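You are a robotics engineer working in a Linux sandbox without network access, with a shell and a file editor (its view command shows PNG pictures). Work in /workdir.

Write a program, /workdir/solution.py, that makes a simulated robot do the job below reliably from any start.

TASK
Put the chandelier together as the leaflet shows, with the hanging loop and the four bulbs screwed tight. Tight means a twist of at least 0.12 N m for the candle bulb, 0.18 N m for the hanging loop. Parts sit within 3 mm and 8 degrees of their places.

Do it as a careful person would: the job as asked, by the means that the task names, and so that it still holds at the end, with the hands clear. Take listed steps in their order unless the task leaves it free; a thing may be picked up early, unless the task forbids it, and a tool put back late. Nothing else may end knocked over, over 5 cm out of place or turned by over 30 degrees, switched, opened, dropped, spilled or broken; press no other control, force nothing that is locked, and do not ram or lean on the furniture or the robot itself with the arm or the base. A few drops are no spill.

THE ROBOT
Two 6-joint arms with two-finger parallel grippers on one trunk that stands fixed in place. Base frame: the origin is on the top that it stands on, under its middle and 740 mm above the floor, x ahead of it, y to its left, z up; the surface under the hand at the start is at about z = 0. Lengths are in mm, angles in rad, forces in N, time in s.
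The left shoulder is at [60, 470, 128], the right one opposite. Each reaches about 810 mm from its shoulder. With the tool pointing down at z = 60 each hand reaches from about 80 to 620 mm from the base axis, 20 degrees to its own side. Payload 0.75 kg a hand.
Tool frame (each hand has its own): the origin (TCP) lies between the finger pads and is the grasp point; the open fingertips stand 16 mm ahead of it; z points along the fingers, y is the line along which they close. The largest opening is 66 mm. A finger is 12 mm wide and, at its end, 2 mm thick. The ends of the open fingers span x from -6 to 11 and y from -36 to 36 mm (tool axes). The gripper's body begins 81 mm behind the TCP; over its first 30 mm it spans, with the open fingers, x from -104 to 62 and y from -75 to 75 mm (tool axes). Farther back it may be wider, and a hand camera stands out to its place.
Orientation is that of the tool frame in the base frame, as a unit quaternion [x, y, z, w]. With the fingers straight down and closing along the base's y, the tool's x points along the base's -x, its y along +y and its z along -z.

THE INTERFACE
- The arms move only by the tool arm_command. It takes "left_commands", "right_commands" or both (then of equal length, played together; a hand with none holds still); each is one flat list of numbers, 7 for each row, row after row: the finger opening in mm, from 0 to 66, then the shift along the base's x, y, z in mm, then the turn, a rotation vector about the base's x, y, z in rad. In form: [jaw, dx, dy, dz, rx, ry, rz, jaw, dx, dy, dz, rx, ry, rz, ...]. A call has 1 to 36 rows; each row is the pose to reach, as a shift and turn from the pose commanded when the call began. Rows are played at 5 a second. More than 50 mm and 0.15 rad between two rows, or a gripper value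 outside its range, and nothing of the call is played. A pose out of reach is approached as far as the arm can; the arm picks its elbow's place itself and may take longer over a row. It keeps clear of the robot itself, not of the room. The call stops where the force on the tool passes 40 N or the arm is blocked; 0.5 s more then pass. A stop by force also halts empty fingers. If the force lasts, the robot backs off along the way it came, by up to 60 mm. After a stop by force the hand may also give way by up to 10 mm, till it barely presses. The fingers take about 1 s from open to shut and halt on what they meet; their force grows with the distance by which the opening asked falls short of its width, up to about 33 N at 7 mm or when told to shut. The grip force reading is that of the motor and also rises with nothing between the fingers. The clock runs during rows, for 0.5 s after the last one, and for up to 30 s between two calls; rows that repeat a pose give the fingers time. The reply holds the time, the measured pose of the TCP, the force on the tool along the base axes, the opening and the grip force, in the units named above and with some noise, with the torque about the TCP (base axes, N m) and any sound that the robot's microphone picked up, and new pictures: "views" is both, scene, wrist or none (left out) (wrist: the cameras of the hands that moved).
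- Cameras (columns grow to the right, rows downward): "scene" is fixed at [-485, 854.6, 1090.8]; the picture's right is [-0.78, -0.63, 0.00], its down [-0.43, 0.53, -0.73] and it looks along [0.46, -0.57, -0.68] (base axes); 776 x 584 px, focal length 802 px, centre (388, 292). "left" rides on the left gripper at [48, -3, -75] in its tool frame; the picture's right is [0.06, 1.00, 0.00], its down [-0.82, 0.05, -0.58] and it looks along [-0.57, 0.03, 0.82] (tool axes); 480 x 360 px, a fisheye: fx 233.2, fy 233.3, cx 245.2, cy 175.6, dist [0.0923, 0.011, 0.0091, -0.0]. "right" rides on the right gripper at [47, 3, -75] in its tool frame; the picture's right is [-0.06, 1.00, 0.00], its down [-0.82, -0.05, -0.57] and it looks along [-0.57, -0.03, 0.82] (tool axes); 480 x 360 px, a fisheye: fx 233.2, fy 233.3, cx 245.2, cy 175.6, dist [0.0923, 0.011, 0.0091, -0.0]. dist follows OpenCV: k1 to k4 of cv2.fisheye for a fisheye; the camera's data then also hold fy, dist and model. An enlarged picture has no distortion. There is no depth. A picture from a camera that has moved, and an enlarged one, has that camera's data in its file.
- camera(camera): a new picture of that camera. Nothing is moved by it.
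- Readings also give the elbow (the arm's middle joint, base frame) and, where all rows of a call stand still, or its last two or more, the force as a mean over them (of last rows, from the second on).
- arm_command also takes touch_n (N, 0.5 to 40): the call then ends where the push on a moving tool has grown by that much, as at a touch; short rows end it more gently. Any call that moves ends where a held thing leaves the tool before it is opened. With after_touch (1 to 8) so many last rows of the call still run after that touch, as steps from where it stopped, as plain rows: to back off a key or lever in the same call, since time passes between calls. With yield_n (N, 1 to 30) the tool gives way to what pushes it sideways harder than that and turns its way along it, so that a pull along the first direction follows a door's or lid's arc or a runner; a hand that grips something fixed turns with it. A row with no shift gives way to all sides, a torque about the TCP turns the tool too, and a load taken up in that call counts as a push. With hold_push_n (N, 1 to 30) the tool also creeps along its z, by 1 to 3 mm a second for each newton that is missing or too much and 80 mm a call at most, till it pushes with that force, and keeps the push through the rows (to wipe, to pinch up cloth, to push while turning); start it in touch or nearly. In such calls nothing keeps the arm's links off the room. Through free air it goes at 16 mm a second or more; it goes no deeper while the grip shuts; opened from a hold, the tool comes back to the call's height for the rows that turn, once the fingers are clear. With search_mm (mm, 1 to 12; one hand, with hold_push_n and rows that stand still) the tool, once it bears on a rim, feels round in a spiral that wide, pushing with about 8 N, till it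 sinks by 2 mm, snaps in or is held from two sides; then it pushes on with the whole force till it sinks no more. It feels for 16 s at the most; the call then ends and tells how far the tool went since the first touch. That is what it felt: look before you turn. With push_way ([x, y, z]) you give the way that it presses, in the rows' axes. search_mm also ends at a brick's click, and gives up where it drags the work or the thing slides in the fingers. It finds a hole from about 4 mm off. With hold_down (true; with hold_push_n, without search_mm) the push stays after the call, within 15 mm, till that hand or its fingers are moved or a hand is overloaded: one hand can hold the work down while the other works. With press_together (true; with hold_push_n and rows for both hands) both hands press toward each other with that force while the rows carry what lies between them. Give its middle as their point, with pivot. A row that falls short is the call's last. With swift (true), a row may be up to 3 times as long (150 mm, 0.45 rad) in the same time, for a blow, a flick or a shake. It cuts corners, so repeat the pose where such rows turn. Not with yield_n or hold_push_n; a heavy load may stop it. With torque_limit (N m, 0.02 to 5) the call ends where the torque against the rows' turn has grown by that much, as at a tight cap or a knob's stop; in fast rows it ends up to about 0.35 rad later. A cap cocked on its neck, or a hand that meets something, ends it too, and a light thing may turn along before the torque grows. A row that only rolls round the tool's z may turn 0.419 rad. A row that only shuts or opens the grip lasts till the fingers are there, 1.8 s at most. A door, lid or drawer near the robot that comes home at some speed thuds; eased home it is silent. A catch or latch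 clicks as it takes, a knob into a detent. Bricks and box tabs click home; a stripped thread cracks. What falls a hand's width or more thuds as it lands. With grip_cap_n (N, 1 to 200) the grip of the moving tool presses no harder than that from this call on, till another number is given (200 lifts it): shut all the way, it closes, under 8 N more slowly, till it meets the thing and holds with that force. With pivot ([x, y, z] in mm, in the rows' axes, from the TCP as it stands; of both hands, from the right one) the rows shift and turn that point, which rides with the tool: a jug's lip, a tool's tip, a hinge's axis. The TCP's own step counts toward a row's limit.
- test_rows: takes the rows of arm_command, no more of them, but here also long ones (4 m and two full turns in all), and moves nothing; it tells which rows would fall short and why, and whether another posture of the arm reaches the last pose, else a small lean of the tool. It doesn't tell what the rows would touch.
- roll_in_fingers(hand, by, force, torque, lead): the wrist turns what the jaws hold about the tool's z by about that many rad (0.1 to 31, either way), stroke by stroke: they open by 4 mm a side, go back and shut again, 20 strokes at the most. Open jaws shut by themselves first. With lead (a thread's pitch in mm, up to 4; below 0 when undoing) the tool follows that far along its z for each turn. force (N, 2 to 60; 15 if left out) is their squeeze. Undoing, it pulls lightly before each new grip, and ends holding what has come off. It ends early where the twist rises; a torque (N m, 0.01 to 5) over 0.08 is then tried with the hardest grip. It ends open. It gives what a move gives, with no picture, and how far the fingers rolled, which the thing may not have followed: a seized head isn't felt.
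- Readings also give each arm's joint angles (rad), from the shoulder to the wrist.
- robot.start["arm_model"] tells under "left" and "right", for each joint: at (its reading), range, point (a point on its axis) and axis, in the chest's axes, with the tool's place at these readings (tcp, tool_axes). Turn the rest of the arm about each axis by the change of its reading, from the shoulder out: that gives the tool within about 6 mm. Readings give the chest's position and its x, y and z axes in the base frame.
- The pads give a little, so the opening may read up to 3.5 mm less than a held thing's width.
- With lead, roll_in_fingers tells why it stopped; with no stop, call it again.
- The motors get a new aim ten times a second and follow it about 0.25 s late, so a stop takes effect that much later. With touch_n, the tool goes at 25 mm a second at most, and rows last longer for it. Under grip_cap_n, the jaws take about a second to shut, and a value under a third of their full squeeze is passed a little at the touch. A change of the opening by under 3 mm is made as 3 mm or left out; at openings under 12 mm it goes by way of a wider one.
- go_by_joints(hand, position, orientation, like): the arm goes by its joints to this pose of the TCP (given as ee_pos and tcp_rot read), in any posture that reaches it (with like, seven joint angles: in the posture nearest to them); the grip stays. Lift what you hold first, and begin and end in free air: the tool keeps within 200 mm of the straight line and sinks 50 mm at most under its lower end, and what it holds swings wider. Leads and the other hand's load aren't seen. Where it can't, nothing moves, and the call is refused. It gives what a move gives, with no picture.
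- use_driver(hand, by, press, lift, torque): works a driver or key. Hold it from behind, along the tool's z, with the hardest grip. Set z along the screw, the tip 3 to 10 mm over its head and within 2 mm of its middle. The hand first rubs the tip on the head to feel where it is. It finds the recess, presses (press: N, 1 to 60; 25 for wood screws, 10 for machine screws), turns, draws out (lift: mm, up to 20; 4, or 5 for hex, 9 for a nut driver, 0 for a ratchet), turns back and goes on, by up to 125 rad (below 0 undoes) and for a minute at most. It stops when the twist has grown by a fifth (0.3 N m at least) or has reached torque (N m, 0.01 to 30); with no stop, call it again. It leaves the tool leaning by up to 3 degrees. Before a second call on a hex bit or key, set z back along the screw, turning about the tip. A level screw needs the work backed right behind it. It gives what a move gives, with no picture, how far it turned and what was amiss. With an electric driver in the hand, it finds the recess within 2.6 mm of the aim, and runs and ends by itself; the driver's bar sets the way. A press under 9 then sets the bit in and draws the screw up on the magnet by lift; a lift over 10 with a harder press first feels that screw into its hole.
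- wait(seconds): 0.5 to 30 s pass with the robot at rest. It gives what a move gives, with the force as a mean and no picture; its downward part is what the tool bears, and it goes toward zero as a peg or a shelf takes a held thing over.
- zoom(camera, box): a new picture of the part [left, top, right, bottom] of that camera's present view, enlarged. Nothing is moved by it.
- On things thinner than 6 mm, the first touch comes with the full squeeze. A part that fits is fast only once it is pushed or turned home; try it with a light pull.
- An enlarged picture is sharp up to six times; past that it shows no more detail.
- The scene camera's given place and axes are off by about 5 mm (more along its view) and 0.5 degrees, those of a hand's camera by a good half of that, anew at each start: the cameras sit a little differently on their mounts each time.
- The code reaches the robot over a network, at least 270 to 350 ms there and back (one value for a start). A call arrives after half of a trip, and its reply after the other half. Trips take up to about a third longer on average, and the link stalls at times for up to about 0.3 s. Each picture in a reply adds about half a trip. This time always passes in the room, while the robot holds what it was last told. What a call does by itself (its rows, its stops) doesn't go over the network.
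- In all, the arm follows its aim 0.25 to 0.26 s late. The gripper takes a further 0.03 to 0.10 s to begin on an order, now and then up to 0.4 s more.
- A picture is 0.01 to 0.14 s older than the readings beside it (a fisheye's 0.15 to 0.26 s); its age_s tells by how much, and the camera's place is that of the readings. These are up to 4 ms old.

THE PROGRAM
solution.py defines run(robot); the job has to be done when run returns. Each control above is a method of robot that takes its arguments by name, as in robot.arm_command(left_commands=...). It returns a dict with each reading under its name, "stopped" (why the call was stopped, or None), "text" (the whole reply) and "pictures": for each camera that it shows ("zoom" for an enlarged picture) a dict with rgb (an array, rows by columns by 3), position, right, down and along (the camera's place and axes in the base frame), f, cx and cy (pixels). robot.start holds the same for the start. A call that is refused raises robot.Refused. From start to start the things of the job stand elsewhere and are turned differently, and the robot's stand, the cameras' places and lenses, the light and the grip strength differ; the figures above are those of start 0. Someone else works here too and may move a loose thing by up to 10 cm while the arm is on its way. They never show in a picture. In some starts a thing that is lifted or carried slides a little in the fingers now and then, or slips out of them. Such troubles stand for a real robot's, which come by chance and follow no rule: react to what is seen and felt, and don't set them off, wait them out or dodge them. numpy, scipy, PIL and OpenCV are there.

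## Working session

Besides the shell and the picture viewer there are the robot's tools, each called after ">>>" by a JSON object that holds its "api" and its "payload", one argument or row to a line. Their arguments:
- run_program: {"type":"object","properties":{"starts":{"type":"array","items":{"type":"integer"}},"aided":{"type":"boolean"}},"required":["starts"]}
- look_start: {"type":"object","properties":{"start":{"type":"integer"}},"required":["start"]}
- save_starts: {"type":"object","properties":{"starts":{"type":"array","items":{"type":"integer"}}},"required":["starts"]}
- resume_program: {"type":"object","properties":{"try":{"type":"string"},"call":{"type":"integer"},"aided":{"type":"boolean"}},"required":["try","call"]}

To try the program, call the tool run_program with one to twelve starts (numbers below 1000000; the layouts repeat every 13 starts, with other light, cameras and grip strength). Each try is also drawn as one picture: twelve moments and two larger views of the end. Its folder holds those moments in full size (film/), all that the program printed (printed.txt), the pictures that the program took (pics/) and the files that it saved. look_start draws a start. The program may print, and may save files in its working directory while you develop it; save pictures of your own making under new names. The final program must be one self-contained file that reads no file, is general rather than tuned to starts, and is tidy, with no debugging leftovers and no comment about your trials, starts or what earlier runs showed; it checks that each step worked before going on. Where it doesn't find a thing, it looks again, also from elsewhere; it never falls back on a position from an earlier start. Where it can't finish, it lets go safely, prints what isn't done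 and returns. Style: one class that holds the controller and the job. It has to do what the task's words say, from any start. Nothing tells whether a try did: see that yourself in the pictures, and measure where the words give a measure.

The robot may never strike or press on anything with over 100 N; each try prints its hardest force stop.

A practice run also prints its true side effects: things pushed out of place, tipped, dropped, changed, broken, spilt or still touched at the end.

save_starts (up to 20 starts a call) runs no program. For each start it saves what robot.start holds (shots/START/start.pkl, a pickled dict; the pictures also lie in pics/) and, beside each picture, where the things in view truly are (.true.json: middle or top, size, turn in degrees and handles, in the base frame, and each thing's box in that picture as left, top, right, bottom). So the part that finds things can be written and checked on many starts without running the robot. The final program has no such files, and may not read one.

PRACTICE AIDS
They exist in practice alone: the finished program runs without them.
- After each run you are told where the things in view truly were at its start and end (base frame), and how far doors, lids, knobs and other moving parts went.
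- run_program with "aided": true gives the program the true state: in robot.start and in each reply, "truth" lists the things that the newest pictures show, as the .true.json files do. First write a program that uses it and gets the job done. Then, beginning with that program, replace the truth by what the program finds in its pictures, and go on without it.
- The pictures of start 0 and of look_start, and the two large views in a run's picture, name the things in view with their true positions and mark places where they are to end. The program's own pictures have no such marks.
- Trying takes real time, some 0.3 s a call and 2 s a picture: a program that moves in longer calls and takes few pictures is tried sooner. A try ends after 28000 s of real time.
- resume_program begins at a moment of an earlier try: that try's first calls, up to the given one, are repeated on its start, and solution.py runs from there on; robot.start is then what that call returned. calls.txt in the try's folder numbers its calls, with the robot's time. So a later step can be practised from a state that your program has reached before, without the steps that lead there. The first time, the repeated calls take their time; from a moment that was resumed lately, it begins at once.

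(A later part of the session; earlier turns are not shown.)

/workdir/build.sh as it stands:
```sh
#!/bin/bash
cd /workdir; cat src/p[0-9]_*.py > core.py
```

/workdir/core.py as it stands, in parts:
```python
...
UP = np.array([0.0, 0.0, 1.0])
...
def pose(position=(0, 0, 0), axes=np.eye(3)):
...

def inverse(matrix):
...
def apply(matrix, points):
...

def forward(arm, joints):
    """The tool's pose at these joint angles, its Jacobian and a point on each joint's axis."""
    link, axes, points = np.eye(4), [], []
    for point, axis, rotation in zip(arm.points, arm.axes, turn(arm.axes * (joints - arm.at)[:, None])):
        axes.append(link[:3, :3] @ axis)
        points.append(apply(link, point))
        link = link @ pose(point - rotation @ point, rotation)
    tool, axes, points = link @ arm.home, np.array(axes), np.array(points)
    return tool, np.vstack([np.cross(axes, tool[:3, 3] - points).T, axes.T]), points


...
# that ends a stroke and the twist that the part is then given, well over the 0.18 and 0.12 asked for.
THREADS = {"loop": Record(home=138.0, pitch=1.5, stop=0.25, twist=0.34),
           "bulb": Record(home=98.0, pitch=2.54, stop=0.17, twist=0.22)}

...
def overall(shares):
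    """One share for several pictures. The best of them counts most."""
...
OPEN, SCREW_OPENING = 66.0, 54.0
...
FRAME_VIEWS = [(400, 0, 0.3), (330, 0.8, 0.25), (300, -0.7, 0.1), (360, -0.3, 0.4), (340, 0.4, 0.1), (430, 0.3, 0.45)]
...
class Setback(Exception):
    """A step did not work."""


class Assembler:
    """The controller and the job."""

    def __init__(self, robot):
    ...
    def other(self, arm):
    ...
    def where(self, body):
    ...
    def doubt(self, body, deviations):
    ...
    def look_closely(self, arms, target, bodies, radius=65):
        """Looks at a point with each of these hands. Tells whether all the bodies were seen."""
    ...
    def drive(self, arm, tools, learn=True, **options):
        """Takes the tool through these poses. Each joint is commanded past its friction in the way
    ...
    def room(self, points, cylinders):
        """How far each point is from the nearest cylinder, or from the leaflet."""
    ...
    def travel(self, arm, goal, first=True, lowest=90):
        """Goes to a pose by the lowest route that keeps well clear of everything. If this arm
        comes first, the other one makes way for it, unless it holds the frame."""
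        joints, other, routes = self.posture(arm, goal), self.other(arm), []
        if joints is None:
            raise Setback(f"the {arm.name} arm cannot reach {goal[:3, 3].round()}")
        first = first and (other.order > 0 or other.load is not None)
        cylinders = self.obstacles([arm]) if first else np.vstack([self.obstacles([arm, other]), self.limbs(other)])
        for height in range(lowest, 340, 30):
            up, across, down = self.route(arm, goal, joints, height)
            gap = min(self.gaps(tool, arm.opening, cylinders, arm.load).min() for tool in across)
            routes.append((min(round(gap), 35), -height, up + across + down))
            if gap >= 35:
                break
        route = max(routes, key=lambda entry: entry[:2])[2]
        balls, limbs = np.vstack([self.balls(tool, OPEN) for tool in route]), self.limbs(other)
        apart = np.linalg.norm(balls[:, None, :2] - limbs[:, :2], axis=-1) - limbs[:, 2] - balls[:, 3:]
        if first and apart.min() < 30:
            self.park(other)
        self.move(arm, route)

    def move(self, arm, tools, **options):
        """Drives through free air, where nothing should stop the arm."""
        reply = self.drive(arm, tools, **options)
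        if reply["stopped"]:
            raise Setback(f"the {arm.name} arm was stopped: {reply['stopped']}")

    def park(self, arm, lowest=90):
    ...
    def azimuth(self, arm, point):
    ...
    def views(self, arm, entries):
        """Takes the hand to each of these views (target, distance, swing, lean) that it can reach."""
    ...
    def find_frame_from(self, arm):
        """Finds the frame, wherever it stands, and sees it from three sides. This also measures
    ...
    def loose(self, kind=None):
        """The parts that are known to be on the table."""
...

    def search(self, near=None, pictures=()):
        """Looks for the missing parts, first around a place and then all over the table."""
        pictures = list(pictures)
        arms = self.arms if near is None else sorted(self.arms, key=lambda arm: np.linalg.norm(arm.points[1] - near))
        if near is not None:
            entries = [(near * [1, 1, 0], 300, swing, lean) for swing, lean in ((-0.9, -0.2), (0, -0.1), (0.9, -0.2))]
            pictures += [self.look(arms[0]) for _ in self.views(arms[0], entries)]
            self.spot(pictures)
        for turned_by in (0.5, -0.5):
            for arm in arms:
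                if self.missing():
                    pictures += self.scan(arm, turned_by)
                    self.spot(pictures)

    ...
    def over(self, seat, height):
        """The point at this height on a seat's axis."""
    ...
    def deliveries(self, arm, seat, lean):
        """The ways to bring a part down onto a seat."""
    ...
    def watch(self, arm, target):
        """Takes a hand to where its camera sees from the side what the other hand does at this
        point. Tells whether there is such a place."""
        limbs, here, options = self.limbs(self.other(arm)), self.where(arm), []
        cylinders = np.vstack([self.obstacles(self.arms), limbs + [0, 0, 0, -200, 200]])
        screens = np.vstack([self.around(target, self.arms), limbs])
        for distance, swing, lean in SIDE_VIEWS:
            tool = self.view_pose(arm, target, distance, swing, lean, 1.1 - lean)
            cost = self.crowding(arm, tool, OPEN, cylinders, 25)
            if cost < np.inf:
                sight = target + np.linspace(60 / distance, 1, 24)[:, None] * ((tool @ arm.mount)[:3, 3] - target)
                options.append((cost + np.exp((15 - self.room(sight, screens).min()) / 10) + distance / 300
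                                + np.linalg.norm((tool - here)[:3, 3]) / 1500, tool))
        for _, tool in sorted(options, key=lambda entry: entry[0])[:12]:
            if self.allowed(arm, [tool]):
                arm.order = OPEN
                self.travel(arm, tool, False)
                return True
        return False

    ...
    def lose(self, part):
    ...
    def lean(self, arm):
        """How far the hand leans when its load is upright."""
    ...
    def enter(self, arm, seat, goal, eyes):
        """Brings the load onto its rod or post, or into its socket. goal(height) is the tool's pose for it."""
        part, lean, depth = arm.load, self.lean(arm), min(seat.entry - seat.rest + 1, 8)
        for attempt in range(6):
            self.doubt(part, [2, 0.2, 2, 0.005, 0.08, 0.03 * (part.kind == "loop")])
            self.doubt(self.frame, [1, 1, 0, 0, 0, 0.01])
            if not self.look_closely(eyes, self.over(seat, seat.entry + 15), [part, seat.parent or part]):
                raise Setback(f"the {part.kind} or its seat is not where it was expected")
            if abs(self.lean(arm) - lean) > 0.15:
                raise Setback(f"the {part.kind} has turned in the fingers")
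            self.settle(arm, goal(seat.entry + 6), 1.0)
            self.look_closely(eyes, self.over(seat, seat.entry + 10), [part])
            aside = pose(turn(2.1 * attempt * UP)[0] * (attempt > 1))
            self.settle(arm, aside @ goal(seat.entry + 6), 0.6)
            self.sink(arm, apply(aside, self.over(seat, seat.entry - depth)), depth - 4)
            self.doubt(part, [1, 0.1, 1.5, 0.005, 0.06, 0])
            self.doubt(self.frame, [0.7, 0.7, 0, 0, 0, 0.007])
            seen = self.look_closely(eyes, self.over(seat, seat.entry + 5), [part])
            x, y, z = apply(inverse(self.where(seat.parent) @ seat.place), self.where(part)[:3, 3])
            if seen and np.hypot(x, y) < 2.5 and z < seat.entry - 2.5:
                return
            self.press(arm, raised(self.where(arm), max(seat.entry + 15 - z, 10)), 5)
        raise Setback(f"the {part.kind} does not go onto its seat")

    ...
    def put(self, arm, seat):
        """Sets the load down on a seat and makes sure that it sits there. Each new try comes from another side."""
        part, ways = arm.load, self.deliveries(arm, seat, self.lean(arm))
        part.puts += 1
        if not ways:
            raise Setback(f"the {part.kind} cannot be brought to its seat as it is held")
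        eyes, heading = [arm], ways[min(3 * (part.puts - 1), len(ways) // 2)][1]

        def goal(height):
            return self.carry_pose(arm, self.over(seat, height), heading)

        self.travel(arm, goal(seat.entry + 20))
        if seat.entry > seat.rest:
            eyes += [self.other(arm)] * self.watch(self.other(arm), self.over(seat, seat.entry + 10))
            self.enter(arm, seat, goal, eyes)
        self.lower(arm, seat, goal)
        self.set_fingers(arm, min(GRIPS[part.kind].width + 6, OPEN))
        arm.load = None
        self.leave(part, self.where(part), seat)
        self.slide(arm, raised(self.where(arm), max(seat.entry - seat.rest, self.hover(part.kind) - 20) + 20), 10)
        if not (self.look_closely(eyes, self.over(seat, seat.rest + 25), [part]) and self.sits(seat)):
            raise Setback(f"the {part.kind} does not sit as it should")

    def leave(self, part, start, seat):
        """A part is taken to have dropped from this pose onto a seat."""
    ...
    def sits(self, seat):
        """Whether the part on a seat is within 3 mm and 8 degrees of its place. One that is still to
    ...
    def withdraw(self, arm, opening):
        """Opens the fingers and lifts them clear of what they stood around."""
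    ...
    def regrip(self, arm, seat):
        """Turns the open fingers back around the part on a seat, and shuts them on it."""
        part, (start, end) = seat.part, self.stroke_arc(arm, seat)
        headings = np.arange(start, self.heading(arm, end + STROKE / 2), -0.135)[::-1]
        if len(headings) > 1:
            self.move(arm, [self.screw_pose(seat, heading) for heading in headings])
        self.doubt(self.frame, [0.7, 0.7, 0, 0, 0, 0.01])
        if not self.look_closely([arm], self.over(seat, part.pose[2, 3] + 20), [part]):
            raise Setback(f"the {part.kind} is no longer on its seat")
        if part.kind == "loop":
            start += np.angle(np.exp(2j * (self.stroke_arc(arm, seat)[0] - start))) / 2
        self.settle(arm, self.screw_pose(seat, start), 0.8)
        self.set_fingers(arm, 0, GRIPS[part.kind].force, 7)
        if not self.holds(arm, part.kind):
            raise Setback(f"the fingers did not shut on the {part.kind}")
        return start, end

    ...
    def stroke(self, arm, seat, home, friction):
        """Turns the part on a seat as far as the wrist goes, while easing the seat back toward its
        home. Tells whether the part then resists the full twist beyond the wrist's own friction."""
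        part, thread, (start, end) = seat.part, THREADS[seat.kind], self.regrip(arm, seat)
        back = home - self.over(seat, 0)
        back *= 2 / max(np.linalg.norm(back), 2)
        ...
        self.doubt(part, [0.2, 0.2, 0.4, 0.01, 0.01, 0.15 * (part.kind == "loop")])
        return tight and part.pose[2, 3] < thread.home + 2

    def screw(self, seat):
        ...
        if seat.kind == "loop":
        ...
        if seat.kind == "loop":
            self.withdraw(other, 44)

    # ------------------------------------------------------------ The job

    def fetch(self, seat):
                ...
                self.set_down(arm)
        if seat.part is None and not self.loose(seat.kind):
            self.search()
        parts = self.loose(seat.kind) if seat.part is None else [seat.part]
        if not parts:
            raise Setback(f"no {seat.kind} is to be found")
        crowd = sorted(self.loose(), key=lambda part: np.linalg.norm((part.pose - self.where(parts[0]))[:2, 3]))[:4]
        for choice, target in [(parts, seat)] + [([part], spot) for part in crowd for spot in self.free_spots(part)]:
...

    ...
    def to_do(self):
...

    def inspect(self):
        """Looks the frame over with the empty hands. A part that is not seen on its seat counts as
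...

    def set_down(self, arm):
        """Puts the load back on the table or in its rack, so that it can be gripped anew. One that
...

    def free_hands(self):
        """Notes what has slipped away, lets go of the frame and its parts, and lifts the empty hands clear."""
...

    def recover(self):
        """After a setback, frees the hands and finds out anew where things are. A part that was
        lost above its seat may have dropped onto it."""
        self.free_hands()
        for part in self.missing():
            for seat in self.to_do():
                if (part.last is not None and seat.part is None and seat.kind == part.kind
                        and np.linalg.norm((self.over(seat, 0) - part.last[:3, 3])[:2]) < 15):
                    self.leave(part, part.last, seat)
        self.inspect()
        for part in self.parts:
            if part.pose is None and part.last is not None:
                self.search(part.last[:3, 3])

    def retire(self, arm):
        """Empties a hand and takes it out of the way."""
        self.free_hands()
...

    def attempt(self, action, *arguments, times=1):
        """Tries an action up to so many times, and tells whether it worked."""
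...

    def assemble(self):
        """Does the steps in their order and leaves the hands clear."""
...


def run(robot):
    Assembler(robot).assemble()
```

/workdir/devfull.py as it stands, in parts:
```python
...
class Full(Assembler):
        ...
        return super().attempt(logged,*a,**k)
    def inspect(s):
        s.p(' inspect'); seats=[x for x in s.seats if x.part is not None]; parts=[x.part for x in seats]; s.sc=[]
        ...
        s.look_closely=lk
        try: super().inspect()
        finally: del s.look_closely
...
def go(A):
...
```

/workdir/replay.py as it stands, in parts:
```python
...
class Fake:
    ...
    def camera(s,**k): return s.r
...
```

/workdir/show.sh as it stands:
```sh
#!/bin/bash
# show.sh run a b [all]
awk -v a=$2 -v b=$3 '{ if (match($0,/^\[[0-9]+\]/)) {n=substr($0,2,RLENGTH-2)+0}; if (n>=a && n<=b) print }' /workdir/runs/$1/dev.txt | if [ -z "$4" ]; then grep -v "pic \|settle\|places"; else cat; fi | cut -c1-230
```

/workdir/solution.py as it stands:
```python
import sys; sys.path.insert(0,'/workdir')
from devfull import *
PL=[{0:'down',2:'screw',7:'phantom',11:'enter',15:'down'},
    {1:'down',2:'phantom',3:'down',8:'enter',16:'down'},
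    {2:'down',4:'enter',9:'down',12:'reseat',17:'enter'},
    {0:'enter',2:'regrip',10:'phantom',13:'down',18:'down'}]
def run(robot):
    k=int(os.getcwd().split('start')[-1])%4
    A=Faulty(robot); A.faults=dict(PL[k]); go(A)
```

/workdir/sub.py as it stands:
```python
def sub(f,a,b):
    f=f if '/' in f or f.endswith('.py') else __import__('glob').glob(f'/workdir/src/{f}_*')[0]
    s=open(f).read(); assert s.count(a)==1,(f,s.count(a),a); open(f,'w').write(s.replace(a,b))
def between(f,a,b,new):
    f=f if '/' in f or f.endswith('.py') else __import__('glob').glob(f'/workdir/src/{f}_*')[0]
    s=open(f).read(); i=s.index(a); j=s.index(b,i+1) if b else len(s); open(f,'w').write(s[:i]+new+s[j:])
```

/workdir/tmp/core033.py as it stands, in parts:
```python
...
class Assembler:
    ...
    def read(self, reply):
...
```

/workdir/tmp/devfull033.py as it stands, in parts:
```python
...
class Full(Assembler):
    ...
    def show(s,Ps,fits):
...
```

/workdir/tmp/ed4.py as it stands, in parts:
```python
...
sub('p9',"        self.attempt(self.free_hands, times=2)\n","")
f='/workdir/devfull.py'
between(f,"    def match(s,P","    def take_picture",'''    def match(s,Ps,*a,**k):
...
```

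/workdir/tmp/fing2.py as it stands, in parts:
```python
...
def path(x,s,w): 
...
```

```bash
cd /workdir && python3 tmp/planwatch.py 0.5 1 v | head -40; python3 tmp/planwatch.py 0 1 v | head -20
```

```text
131 0 vase right 0.3 hd 20 dcost 0.48 (best 0.17) watch c 0.07 occ 0.34 d 250 ang 62 swing -0.4
131 1 bead right 0.3 hd 29 dcost 0.13 (best 0.03) watch c 0.11 occ 0.27 d 250 ang 63 swing -0.2
131 2 loop right 0.3 hd 29 dcost 0.14 (best 0.03) watch c 0.09 occ 0.18 d 250 ang 63 swing -0.2
131 3 dish left 0.0 hd 20 dcost 0.25 (best 0.22) watch c 0.00 occ 0.46 d 320 ang 50 swing 0.0
131 4 dish left 0.15 hd 340 dcost 0.27 (best 0.20) watch c 0.01 occ 0.38 d 320 ang 50 swing 0.4
131 5 dish left 0.3 hd 200 dcost 0.82 (best 0.75) watch c 0.16 occ 0.19 d 250 ang 42 swing -0.4
131 6 dish left 0.3 hd 300 dcost 0.48 (best 0.47) watch c 0.08 occ 0.41 d 250 ang 56 swing 0.0
131 7 collar left 0.0 hd 340 dcost 0.29 (best 0.23) watch c 0.00 occ 0.31 d 320 ang 89 swing 0.0
131 8 collar left 0.0 hd 350 dcost 0.27 (best 0.21) watch c 0.00 occ 0.34 d 320 ang 83 swing 0.0
131 9 collar left 0.3 hd 210 dcost 0.47 (best 0.46) watch c 0.21 occ 0.32 d 250 ang 89 swing 0.6
131 10 collar left 0.3 hd 300 dcost 0.50 (best 0.46) watch c 0.13 occ 0.32 d 250 ang 79 swing -0.4
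131 11 sleeve left 0.4 hd 320 dcost 0.04 (best 0.01) watch c 0.00 occ 0.12 d 320 ang 69 swing 0.0
131 12 sleeve right 0.5 hd 59 dcost 0.42 (best 0.42) watch c 0.13 occ 0.12 d 250 ang 81 swing 0.8
131 13 sleeve right -0.2 hd 0 dcost 0.14 (best 0.14) watch c 0.15 occ 0.12 d 250 ang 87 swing 0.0
131 14 sleeve right 0.3 hd 29 dcost 0.07 (best 0.01) watch c 0.01 occ 0.12 d 320 ang 69 swing -0.2
131 15 bulb right 0.6 hd 70 dcost 0.42 (best 0.42) watch c 0.11 occ 0.13 d 250 ang 85 swing 0.6
131 16 bulb right 0.5 hd 70 dcost 0.30 (best 0.25) watch c 0.13 occ 0.13 d 250 ang 83 swing 1.0
131 17 bulb right 0.0 hd 10 dcost 0.08 (best 0.02) watch c 0.05 occ 0.21 d 320 ang 74 swing 0.4
131 18 bulb right 0.0 hd 20 dcost 0.06 (best 0.04) watch c 0.14 occ 0.24 d 320 ang 79 swing -0.2
134 0 vase right 0.3 hd 20 dcost 0.46 (best 0.17) watch c 0.08 occ 0.36 d 250 ang 63 swing -0.4
134 1 bead right 0.3 hd 29 dcost 0.11 (best 0.03) watch c 0.12 occ 0.28 d 250 ang 64 swing -0.2
134 2 loop right -0.2 hd 210 dcost 0.41 (best 0.40) watch c 0.33 occ 0.24 d 250 ang 87 swing 0.2
134 3 dish left 0.0 hd 20 dcost 0.26 (best 0.21) watch c 0.00 occ 0.45 d 320 ang 49 swing 0.0
134 4 dish left 0.0 hd 340 dcost 0.32 (best 0.27) watch c 0.01 occ 0.54 d 320 ang 51 swing 0.4
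134 5 dish left 0.3 hd 210 dcost 0.45 (best 0.45) watch c 0.10 occ 0.05 d 250 ang 20 swing -0.6
134 6 dish left 0.3 hd 290 dcost 0.45 (best 0.45) watch c 0.08 occ 0.46 d 250 ang 58 swing -0.2
134 7 collar left 0.0 hd 340 dcost 0.28 (best 0.22) watch c 0.00 occ 0.31 d 320 ang 89 swing 0.0
134 8 collar left 0.0 hd 350 dcost 0.27 (best 0.21) watch c 0.00 occ 0.34 d 320 ang 84 swing 0.0
134 9 collar left 0.15 hd 210 dcost 0.47 (best 0.44) watch c 0.22 occ 0.31 d 250 ang 89 swing 0.6
134 10 collar left 0.4 hd 290 dcost 0.46 (best 0.43) watch c 0.11 occ 0.30 d 250 ang 81 swing -0.6
134 11 sleeve right 0.5 hd 70 dcost 0.93 (best 0.93) watch c 0.15 occ 0.13 d 250 ang 86 swing 0.6
134 12 sleeve right 0.5 hd 59 dcost 0.33 (best 0.33) watch c 0.14 occ 0.12 d 250 ang 83 swing 0.8
134 13 sleeve right -0.2 hd 0 dcost 0.13 (best 0.13) watch c 0.15 occ 0.12 d 250 ang 86 swing 0.0
134 14 sleeve right 0.15 hd 29 dcost 0.07 (best 0.02) watch c 0.01 occ 0.13 d 320 ang 69 swing -0.2
134 15 bulb right 0.6 hd 70 dcost 0.36 (best 0.36) watch c 0.12 occ 0.13 d 250 ang 86 swing 0.6
134 16 bulb right 0.5 hd 70 dcost 0.30 (best 0.26) watch c 0.16 occ 0.13 d 250 ang 85 swing 1.0
134 17 bulb right 0.0 hd 10 dcost 0.08 (best 0.02) watch c 0.03 occ 0.13 d 320 ang 73 swing 0.4
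134 18 bulb right 0.0 hd 20 dcost 0.05 (best 0.02) watch c 0.12 occ 0.12 d 320 ang 79 swing -0.2
137 0 vase right 0.3 hd 20 dcost 0.50 (best 0.17) watch c 0.08 occ 0.35 d 250 ang 63 swing -0.4
137 1 bead right 0.3 hd 29 dcost 0.14 (best 0.03) watch c 0.12 occ 0.28 d 250 ang 64 swing -0.2
131 0 vase right 0.3 hd 90 dcost 0.17 (best 0.17) watch c 0.05 occ 0.20 d 250 ang 49 swing 0.6
131 1 bead right 0.3 hd 80 dcost 0.03 (best 0.03) watch c 0.05 occ 0.25 d 250 ang 59 swing 0.6
131 2 loop right 0.3 hd 80 dcost 0.03 (best 0.03) watch c 0.05 occ 0.17 d 250 ang 59 swing 0.6
131 3 dish left 0.0 hd 40 dcost 0.22 (best 0.22) watch c 0.12 occ 0.54 d 250 ang 53 swing 0.4
131 4 dish left 0.15 hd 290 dcost 0.20 (best 0.20) watch c 0.01 occ 0.08 d 320 ang 23 swing 0.0
131 5 dish left 0.3 hd 210 dcost 0.75 (best 0.75) watch c 0.30 occ 0.20 d 250 ang 44 swing -0.2
131 6 dish left 0.3 hd 290 dcost 0.47 (best 0.47) watch c 0.07 occ 0.44 d 250 ang 58 swing -0.2
131 7 collar left 0.0 hd 260 dcost 0.23 (best 0.23) watch c 0.08 occ 0.20 d 320 ang 36 swing 0.8
131 8 collar left 0.0 hd 280 dcost 0.21 (best 0.21) watch c 0.02 occ 0.09 d 320 ang 13 swing 0.0
131 9 collar left 0.3 hd 220 dcost 0.46 (best 0.46) watch c 0.13 occ 0.32 d 250 ang 80 swing 0.6
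131 10 collar left 0.3 hd 290 dcost 0.46 (best 0.46) watch c 0.12 occ 0.32 d 250 ang 81 swing -0.6
131 11 sleeve left 0.4 hd 300 dcost 0.01 (best 0.01) watch c 0.00 occ 0.11 d 320 ang 49 swing 0.0
131 12 sleeve right 0.5 hd 59 dcost 0.42 (best 0.42) watch c 0.13 occ 0.12 d 250 ang 81 swing 0.8
131 13 sleeve right -0.2 hd 0 dcost 0.14 (best 0.14) watch c 0.15 occ 0.12 d 250 ang 87 swing 0.0
131 14 sleeve right 0.3 hd 70 dcost 0.01 (best 0.01) watch c 0.01 occ 0.07 d 320 ang 29 swing -0.2
131 15 bulb right 0.6 hd 70 dcost 0.42 (best 0.42) watch c 0.11 occ 0.13 d 250 ang 85 swing 0.6
131 16 bulb right 0.5 hd 80 dcost 0.25 (best 0.25) watch c 0.15 occ 0.13 d 250 ang 84 swing 1.2
131 17 bulb right 0.0 hd 110 dcost 0.02 (best 0.02) watch c 0.13 occ 0.10 d 320 ang 40 swing -0.4
131 18 bulb right 0.0 hd 70 dcost 0.04 (best 0.04) watch c 0.09 occ 0.37 d 320 ang 40 swing 0.0
134 0 vase right 0.3 hd 90 dcost 0.17 (best 0.17) watch c 0.05 occ 0.21 d 250 ang 50 swing 0.6
```

```bash
cd /workdir && cat > tmp/ed5.py <<'E'
import sys; sys.path.insert(0,'/workdir')
from sub import *
sub('p2','"loop": Record(home=138.0,','"loop": Record(home=138.2,')
sub('p2','"bulb": Record(home=98.0,','"bulb": Record(home=99.0,')
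sub('p4','''    """A step did not work."""
''','''    """A step did not work."""


class DeadEnd(Exception):
    """The job cannot be finished."""
''')
# crossing arms
sub('p6','''        if first and apart.min() < 30:
''','''        crossed = (self.where(other) - goal)[1, 3] * arm.points[1, 1] > 0
        if first and (crossed or apart.min() < 30):
''')
sub('p6','''        """Drives through free air, where nothing should stop the arm."""
        reply = self.drive(arm, tools, **options)
        if reply["stopped"]:
            raise Setback(f"the {arm.name} arm was stopped: {reply['stopped']}")
''','''        """Drives through free air. An arm that runs into its limits goes back the way it came."""
        passed, stopped = [self.where(arm), *tools], self.drive(arm, tools)["stopped"]
        if stopped == "out of reach":
            last = np.argmin([np.linalg.norm((tool - self.where(arm))[:3, 3]) for tool in passed])
            self.drive(arm, passed[last::-1], learn=False)
        if stopped:
            raise Setback(f"the {arm.name} arm was stopped: {stopped}")
''')
sub('p6','def move(self, arm, tools, **options):','def move(self, arm, tools):')
# cross views
sub('p8','''        """Takes a hand to where its camera sees from the side what the other hand does at this
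        point. Tells whether there is such a place."""
        limbs, here, options = self.limbs(self.other(arm)), self.where(arm), []
''','''        """Takes a hand to where its camera sees what the other hand does at this point, if possible
        across the view of that hand's own camera. Tells whether there is such a place."""
        limbs, here, options = self.limbs(self.other(arm)), self.where(arm), []
        facing = self.heading(self.other(arm), 0)
''')
sub('p8','''                options.append((cost + np.exp((15 - self.room(sight, screens).min()) / 10) + distance / 300
                                + np.linalg.norm((tool - here)[:3, 3]) / 1500, tool))
''','''                cost += np.exp((15 - self.room(sight, screens).min()) / 10) + distance / 300
                cost += 1.2 * alignment(self.azimuth(arm, target) + swing, facing)
                options.append((cost + np.linalg.norm((tool - here)[:3, 3]) / 1500, tool))
''')
sub('p1','''def forward(arm, joints):''','''def alignment(heading, other):
    """From 1 for two headings along one line down to a quarter for those that cross well."""
    return max(np.cos(heading - other) ** 2, 0.25)


def forward(arm, joints):''')
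sub('p8','''        part, ways = arm.load, self.deliveries(arm, seat, self.lean(arm))
        part.puts += 1
''','''        part, side = arm.load, self.azimuth(self.other(arm), self.over(seat, 0))
        ways = sorted((cost + 0.4 * alignment(heading, side), heading)
                      for cost, heading in self.deliveries(arm, seat, self.lean(arm)))
        part.puts += 1
''')
sub('p8','''            x, y, z = apply(inverse(self.where(seat.parent) @ seat.place), self.where(part)[:3, 3])
            if seen and np.hypot(x, y) < 2.5 and z < seat.entry - 2.5:
                return
''','''            place = inverse(self.where(seat.parent) @ seat.place) @ self.where(part)
            (x, y, z), tilt = place[:3, 3], np.linalg.norm(place[:2, 2])
            if seen and np.hypot(x, y) < 2.5 and z + 10 * max(tilt - 0.05, 0) < seat.entry - 2.5:
                return
''')
# screwing
sub('p8','''        if not self.look_closely([arm], self.over(seat, part.pose[2, 3] + 20), [part]):
            raise Setback(f"the {part.kind} is no longer on its seat")
''','''        self.look_closely([arm], self.over(seat, part.pose[2, 3] + 20), [part])
''')
sub('p8','''        return tight and part.pose[2, 3] < thread.home + 2
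''','''        return tight
''')
sub('p8','''            self.withdraw(other, 44)
''','''            self.withdraw(other, 44)
        if seat.part.pose[2, 3] > thread.home + 3.5:
            raise Setback(f"the {seat.kind} has stopped short on its thread")
''')
# recovery
between('p9','    def inspect(self):','    def set_down(self, arm):','''    def inspect(self, least=0.5):
        """Looks the frame over with the empty hands. A part whose step is not done counts as missing
        if less than this share of it is seen. A screwed one that is not home has to be screwed on."""
        seats = [seat for seat in self.seats[::-1] if seat.part is not None]
        bodies, shares = [self.frame] + [seat.part for seat in seats], []
        self.doubt(self.frame, [3, 3, 0, 0, 0, 0.03])
        self.doubt(self.loop, [0, 0, 0, 0, 0, 0.4 * (self.loop.parent is self.frame)])
        for arm in self.arms:
            if arm.load is None:
                self.park(self.other(arm))
                middle, arm.order = self.frame.pose[:3, 3] + 70 * UP, OPEN
                for _ in self.views(arm, [(middle, *view) for view in FRAME_VIEWS[:3]]):
                    self.look_closely([arm], middle, bodies, 170)
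                    shares.append([body.seen for body in bodies])
        seen = overall(shares or [[0]])
        if seen[0] < 0.4 or np.mean(seen > 0.3) < 0.5:
            self.doubt(self.frame, [40, 40, 0, 0, 0, 0.2])
            self.find_frame_from(next(arm for arm in self.arms if arm.load is None))
            raise Setback("the frame has been moved")
        for seat, share in zip(seats, seen[1:]):
            covered = any(upper.part is not None and upper.place is seat.place and upper.rest > seat.rest for upper in seats)
            if share < (0.2 if seat.done else least) and not covered:
                self.lose(seat.part)
            elif seat.kind in THREADS:
                seat.done &= self.sits(seat)

''')
between('p9','    def recover(self):','    def retire(self, arm):','''    def recover(self):
        """After a setback, frees the hands and finds out anew where things are. A part that was
        lost above its seat and is nowhere on the table may have dropped onto that seat."""
        self.free_hands()
        self.inspect()
        for part in self.parts:
            if part.pose is None and part.last is not None:
                self.search(part.last[:3, 3])
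                last, part.last = part.last, None
                for seat in self.to_do():
                    if (part.pose is None and seat.part is None and seat.kind == part.kind
                            and np.linalg.norm((self.over(seat, 0) - last[:3, 3])[:2]) < 15):
                        self.leave(part, last, seat)
                        self.inspect(0.3)

''')
sub('p9','''        if seat.part is None and not self.loose(seat.kind):
            self.search()
        parts = self.loose(seat.kind) if seat.part is None else [seat.part]
        if not parts:
            raise Setback(f"no {seat.kind} is to be found")
''','''        if seat.part is None and not self.loose(seat.kind):
            self.search(swings=(0, 0.9, -0.9))
        parts = self.loose(seat.kind) if seat.part is None else [seat.part]
        if not parts:
            raise DeadEnd(f"no {seat.kind} is to be found")
''')
sub('p7','def search(self, near=None, pictures=()):','def search(self, near=None, pictures=(), swings=(0.5, -0.5)):')
sub('p7','for turned_by in (0.5, -0.5):','for turned_by in swings:')
between('p9','    def assemble(self):','def run(robot):','''    def work(self):
        """Does the steps in their order."""
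        if not self.attempt(self.survey, times=3):
            raise DeadEnd("the frame is not to be found")
        while self.to_do():
            seat = self.to_do()[0]
            seat.attempts += 1
            if seat.attempts > 10 or not (self.attempt(self.complete, seat) or self.attempt(self.recover, times=4)):
                raise DeadEnd(f"the step for the {seat.kind} keeps failing")

    def assemble(self):
        """Does the job and leaves the hands clear."""
        try:
            self.work()
        except DeadEnd as reason:
            print(f"Giving up: {reason}.")
        for arm in self.arms:
            self.attempt(self.retire, arm, times=8)
        left = [seat.kind for seat in self.to_do()]
        print("Not done: " + ", ".join(left) + "." if left else "The chandelier is put together.")


''')
E
python3 tmp/ed5.py && ./build.sh && grep -n "self.move(" core.py && python3 - <<'E'
import sys; sys.path.insert(0,'/workdir')
from sub import *
sub('/workdir/devfull.py','def inspect(s):','def inspect(s,*a):')
sub('/workdir/devfull.py','try: super().inspect()','try: super().inspect(*a)')
E
python3 -c "import core"
```

```text
934:        self.move(arm, line(self.where(arm), goal, step))
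960:            self.move(arm, self.fine_line(arm, way) if np.linalg.norm(way) < 4 and tilt < 0.025 else line(tool, goal, 12))
1058:        self.move(arm, route)
1313:        self.move(arm, [tool, *line(tool, drawn_back(tool, rise - 12) if slant else raised(tool, 20), 6)])
1499:            self.move(arm, [self.screw_pose(seat, heading) for heading in headings])
```

```bash
cd /workdir && cat > tmp/screwstat.py <<'E'
import re,glob,sys,numpy as np,collections
C=collections.Counter(); Z=collections.defaultdict(list); W=collections.defaultdict(list)
for d in sorted(sum([glob.glob(f'/workdir/runs/{n}_start*') for n in sys.argv[1:]],[])):
    try: T=open(d+'/dev.txt').read()
    except: continue
    for s in re.split(r'\n(?=\[\d+\]  SCREW)',T)[1:]:
        s=re.split(r'\n\[\d+\] (?:STEP|SETBACK| inspect)',s)[0]
        m=re.search(r'look \w+ (\w+) at',s)
        if not m: continue
        kind=m.group(1); seq=''; parts=re.split(r'\n(?=\[\d+\]\s+look)',s)
        fr=np.mean([float(x) for x in re.findall(r'wind (\S+)',parts[1])][1:] or [0]) if len(parts)>1 else 0
        for p in parts[2:]:
            m=re.search(r'STOPPED stopped in row (\d+)',p); w=[float(x) for x in re.findall(r'wind (\S+)',p)]
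            z=float(re.search(r'at \[\s*\S+\s+\S+\s+([^\]\s]+)',p).group(1))
            if m:
                tight=w and w[-1]>fr+(0.22 if kind=='bulb' else 0.34)-0.005
                seq+='T' if tight else 'x'
                if tight and seq.count('T')==1: Z[kind].append(z-(2.54 if kind=='bulb' else 1.5)*int(m.group(1))*0.125/6.28); W[kind].append(w[-1]-fr)
            else: seq+='.'
        C[kind,seq]+=1
for k,v in sorted(C.items()): print(k,v)
for k in Z: print(k,np.percentile(Z[k],[0,5,50,95,100]).round(1),np.percentile(W[k],[0,5,50,95,100]).round(2))
E
python3 tmp/screwstat.py 030 032 033
```

```text
('bulb', '') 2
('bulb', '.') 2
('bulb', '..') 1
('bulb', '...') 2
('bulb', '....T') 91
('bulb', '....TTTTTTTTTT.') 1
('bulb', '....TTTTTTTTTTT') 2
('bulb', '....x') 2
('bulb', '..T') 1
('bulb', '.TTT.') 1
('bulb', 'T') 4
('loop', '.') 7
('loop', '..') 5
('loop', '............T') 1
('loop', '...........T') 21
('loop', '...........x') 4
('loop', '..........T') 4
('loop', '.T') 4
('loop', '.xT') 1
loop [136.8 136.9 137.8 138.2 138.4] [0.41 0.44 0.47 0.52 0.54]
bulb [ 97.3  98.1  98.8  99.8 100.9] [0.22 0.23 0.3  0.42 0.48]
```

```bash
cd /workdir && cp core.py solution.py && cp core.py tmp/core034.py
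```

```text
(no output)
```

>>> {"api": "run_program", "payload": {
  "starts": [140,141]
}}

```text
start 140: the program ran to its end; ended at 2491 s after 962 calls; force stops 0; side effects: none; picture: runs/034_start140/film.png
truly, at the start (base frame, mm): drip dish middle [45.0, 194.0, 9.0], turned -121.0 degrees; candle collar middle [298.0, 184.0, 8.0], turned -111.0 degrees; candle sleeve middle [215.0, -147.0, 25.0], turned -90.0 degrees; drip dish middle [77.0, 281.0, 9.0], turned -84.0 degrees; candle collar middle [365.0, 278.0, 8.0], turned -89.0 degrees; candle sleeve middle [169.0, -142.0, 25.0], turned -59.0 degrees; drip dish middle [171.0, 214.0, 9.0], turned -88.0 degrees; candle collar middle [263.0, 278.0, 8.0], turned -96.0 degrees; candle sleeve middle [203.0, -211.0, 25.0], turned -78.0 degrees; drip dish middle [171.0, 368.0, 9.0], turned -62.0 degrees; candle collar middle [246.0, 369.0, 8.0], turned -67.0 degrees; candle sleeve middle [130.0, -284.0, 25.0], turned -126.0 degrees; center vase middle [100.0, -149.0, 34.0], turned -83.0 degrees; neck bead middle [73.0, -218.0, 14.0], turned -71.0 degrees; candle bulb middle [270.0, -166.0, 50.0], turned -90.0 degrees; candle bulb middle [270.0, -232.0, 50.0], turned -90.0 degrees
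truly, at the end (base frame, mm): drip dish middle [104.0, 124.0, 51.0], turned -56.0 degrees; candle collar middle [267.0, -66.0, 53.0], turned -76.0 degrees; candle sleeve middle [267.0, -65.0, 86.0], turned -26.0 degrees; drip dish middle [91.0, -52.0, 51.0], turned 82.0 degrees; candle collar middle [281.0, 110.0, 53.0], turned -43.0 degrees; candle sleeve middle [91.0, -52.0, 86.0], turned -33.0 degrees; drip dish middle [280.0, 110.0, 51.0], turned 8.0 degrees; candle collar middle [104.0, 125.0, 53.0], turned -51.0 degrees; candle sleeve middle [103.0, 124.0, 86.0], turned -32.0 degrees; drip dish middle [267.0, -65.0, 51.0], turned 53.0 degrees; candle collar middle [90.0, -52.0, 53.0], turned 62.0 degrees; candle sleeve middle [280.0, 110.0, 86.0], turned -18.0 degrees; center vase middle [186.0, 29.0, 76.0], turned -57.0 degrees; neck bead middle [186.0, 30.0, 124.0], turned -44.0 degrees; candle bulb middle [267.0, -65.0, 142.0], turned -99.0 degrees; candle bulb middle [91.0, -52.0, 142.0], turned -151.0 degrees
The chandelier is put together.

start 141: the program ran to its end; ended at 2447 s after 947 calls; force stops 0; side effects: none; picture: runs/034_start141/film.png
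truly, at the start (base frame, mm): drip dish middle [8.0, 234.0, 9.0], turned -76.0 degrees; candle collar middle [350.0, 135.0, 8.0], turned -83.0 degrees; candle sleeve middle [217.0, -167.0, 25.0], turned -78.0 degrees; drip dish middle [11.0, 323.0, 9.0], turned -83.0 degrees; candle collar middle [207.0, 340.0, 8.0], turned -87.0 degrees; candle sleeve middle [192.0, -105.0, 25.0], turned -81.0 degrees; drip dish middle [181.0, 224.0, 9.0], turned -61.0 degrees; candle collar middle [269.0, 299.0, 8.0], turned -60.0 degrees; candle sleeve middle [185.0, -307.0, 25.0], turned -64.0 degrees; drip dish middle [138.0, 342.0, 9.0], turned -82.0 degrees; candle collar middle [345.0, 341.0, 8.0], turned -66.0 degrees; candle sleeve middle [199.0, -392.0, 25.0], turned -78.0 degrees; center vase middle [54.0, -170.0, 34.0], turned -103.0 degrees; neck bead middle [114.0, -249.0, 14.0], turned -119.0 degrees; candle bulb middle [270.0, -166.0, 50.0], turned -90.0 degrees; candle bulb middle [270.0, -232.0, 50.0], turned -90.0 degrees
truly, at the end (base frame, mm): drip dish middle [102.0, 122.0, 51.0], turned 170.0 degrees; candle collar middle [90.0, -53.0, 53.0], turned -99.0 degrees; candle sleeve middle [91.0, -53.0, 86.0], turned -60.0 degrees; drip dish middle [91.0, -53.0, 51.0], turned 12.0 degrees; candle collar middle [267.0, -65.0, 53.0], turned 7.0 degrees; candle sleeve middle [278.0, 112.0, 86.0], turned -75.0 degrees; drip dish middle [278.0, 111.0, 51.0], turned 35.0 degrees; candle collar middle [102.0, 122.0, 53.0], turned -36.0 degrees; candle sleeve middle [102.0, 123.0, 86.0], turned 33.0 degrees; drip dish middle [268.0, -64.0, 51.0], turned 43.0 degrees; candle collar middle [279.0, 112.0, 53.0], turned -51.0 degrees; candle sleeve middle [267.0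, -64.0, 86.0], turned -123.0 degrees; center vase middle [185.0, 30.0, 76.0], turned -146.0 degrees; neck bead middle [184.0, 30.0, 124.0], turned -52.0 degrees; candle bulb middle [267.0, -64.0, 142.0], turned -100.0 degrees; candle bulb middle [91.0, -53.0, 142.0], turned -154.0 degrees
The chandelier is put together.
```

View /workdir/runs/034_start140/film.png

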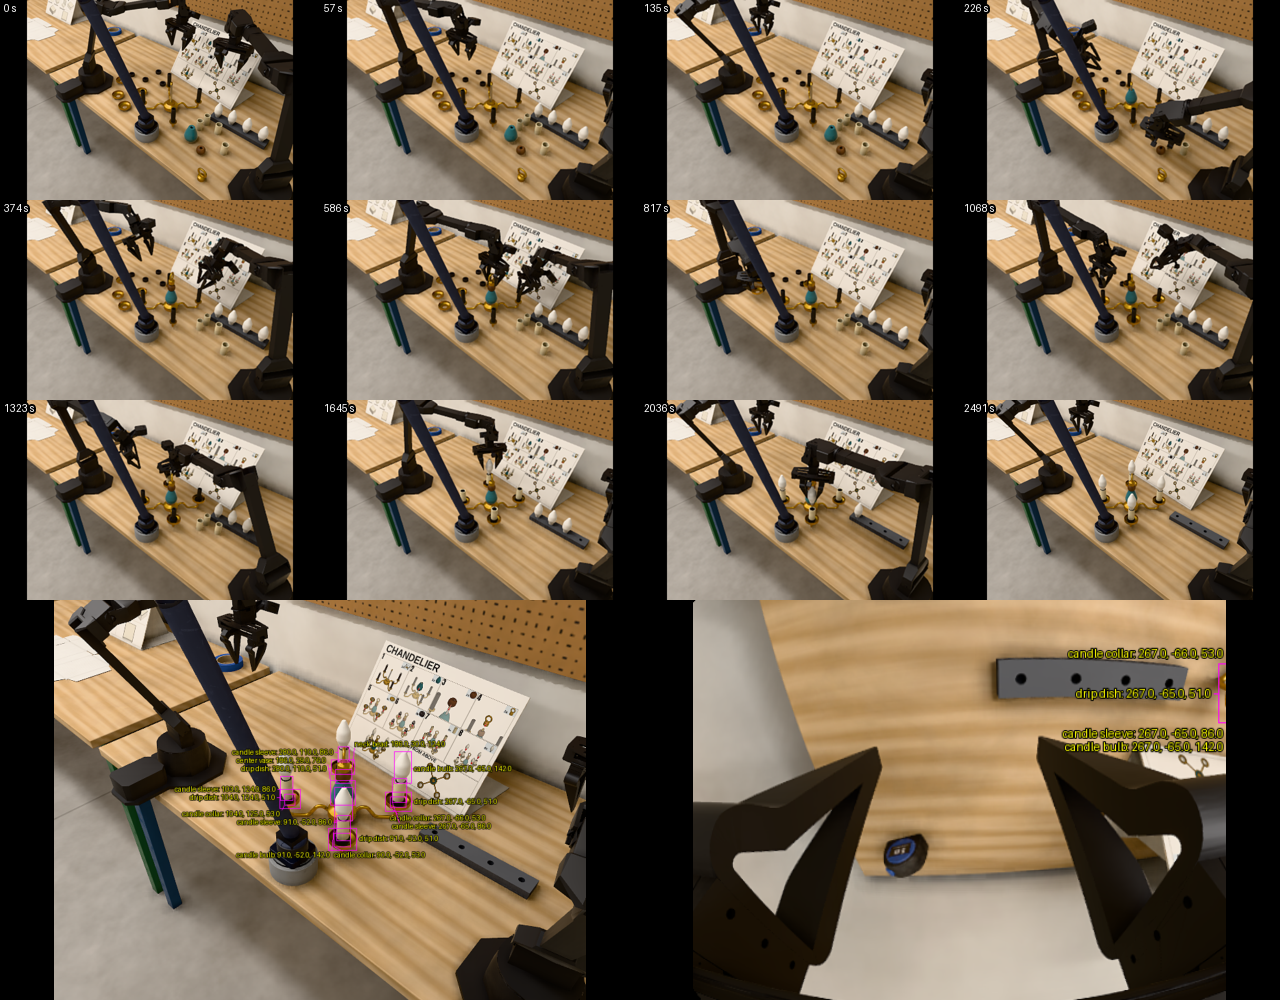

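```bash
cd /workdir
df -h /workdir | tail -1
```

```text
/dev/vda        252G  8.6G   73G  11% /
```

```bash
cd /workdir && cat > dev_plain.py <<'E'
import sys; sys.path.insert(0,'/workdir')
from devfull import *
def run(robot): go(Full(robot))
E
cp dev_plain.py solution.py; cp core.py tmp/core035.py; cp devfull.py tmp/devfull035.py
```

```text
(no output)
```

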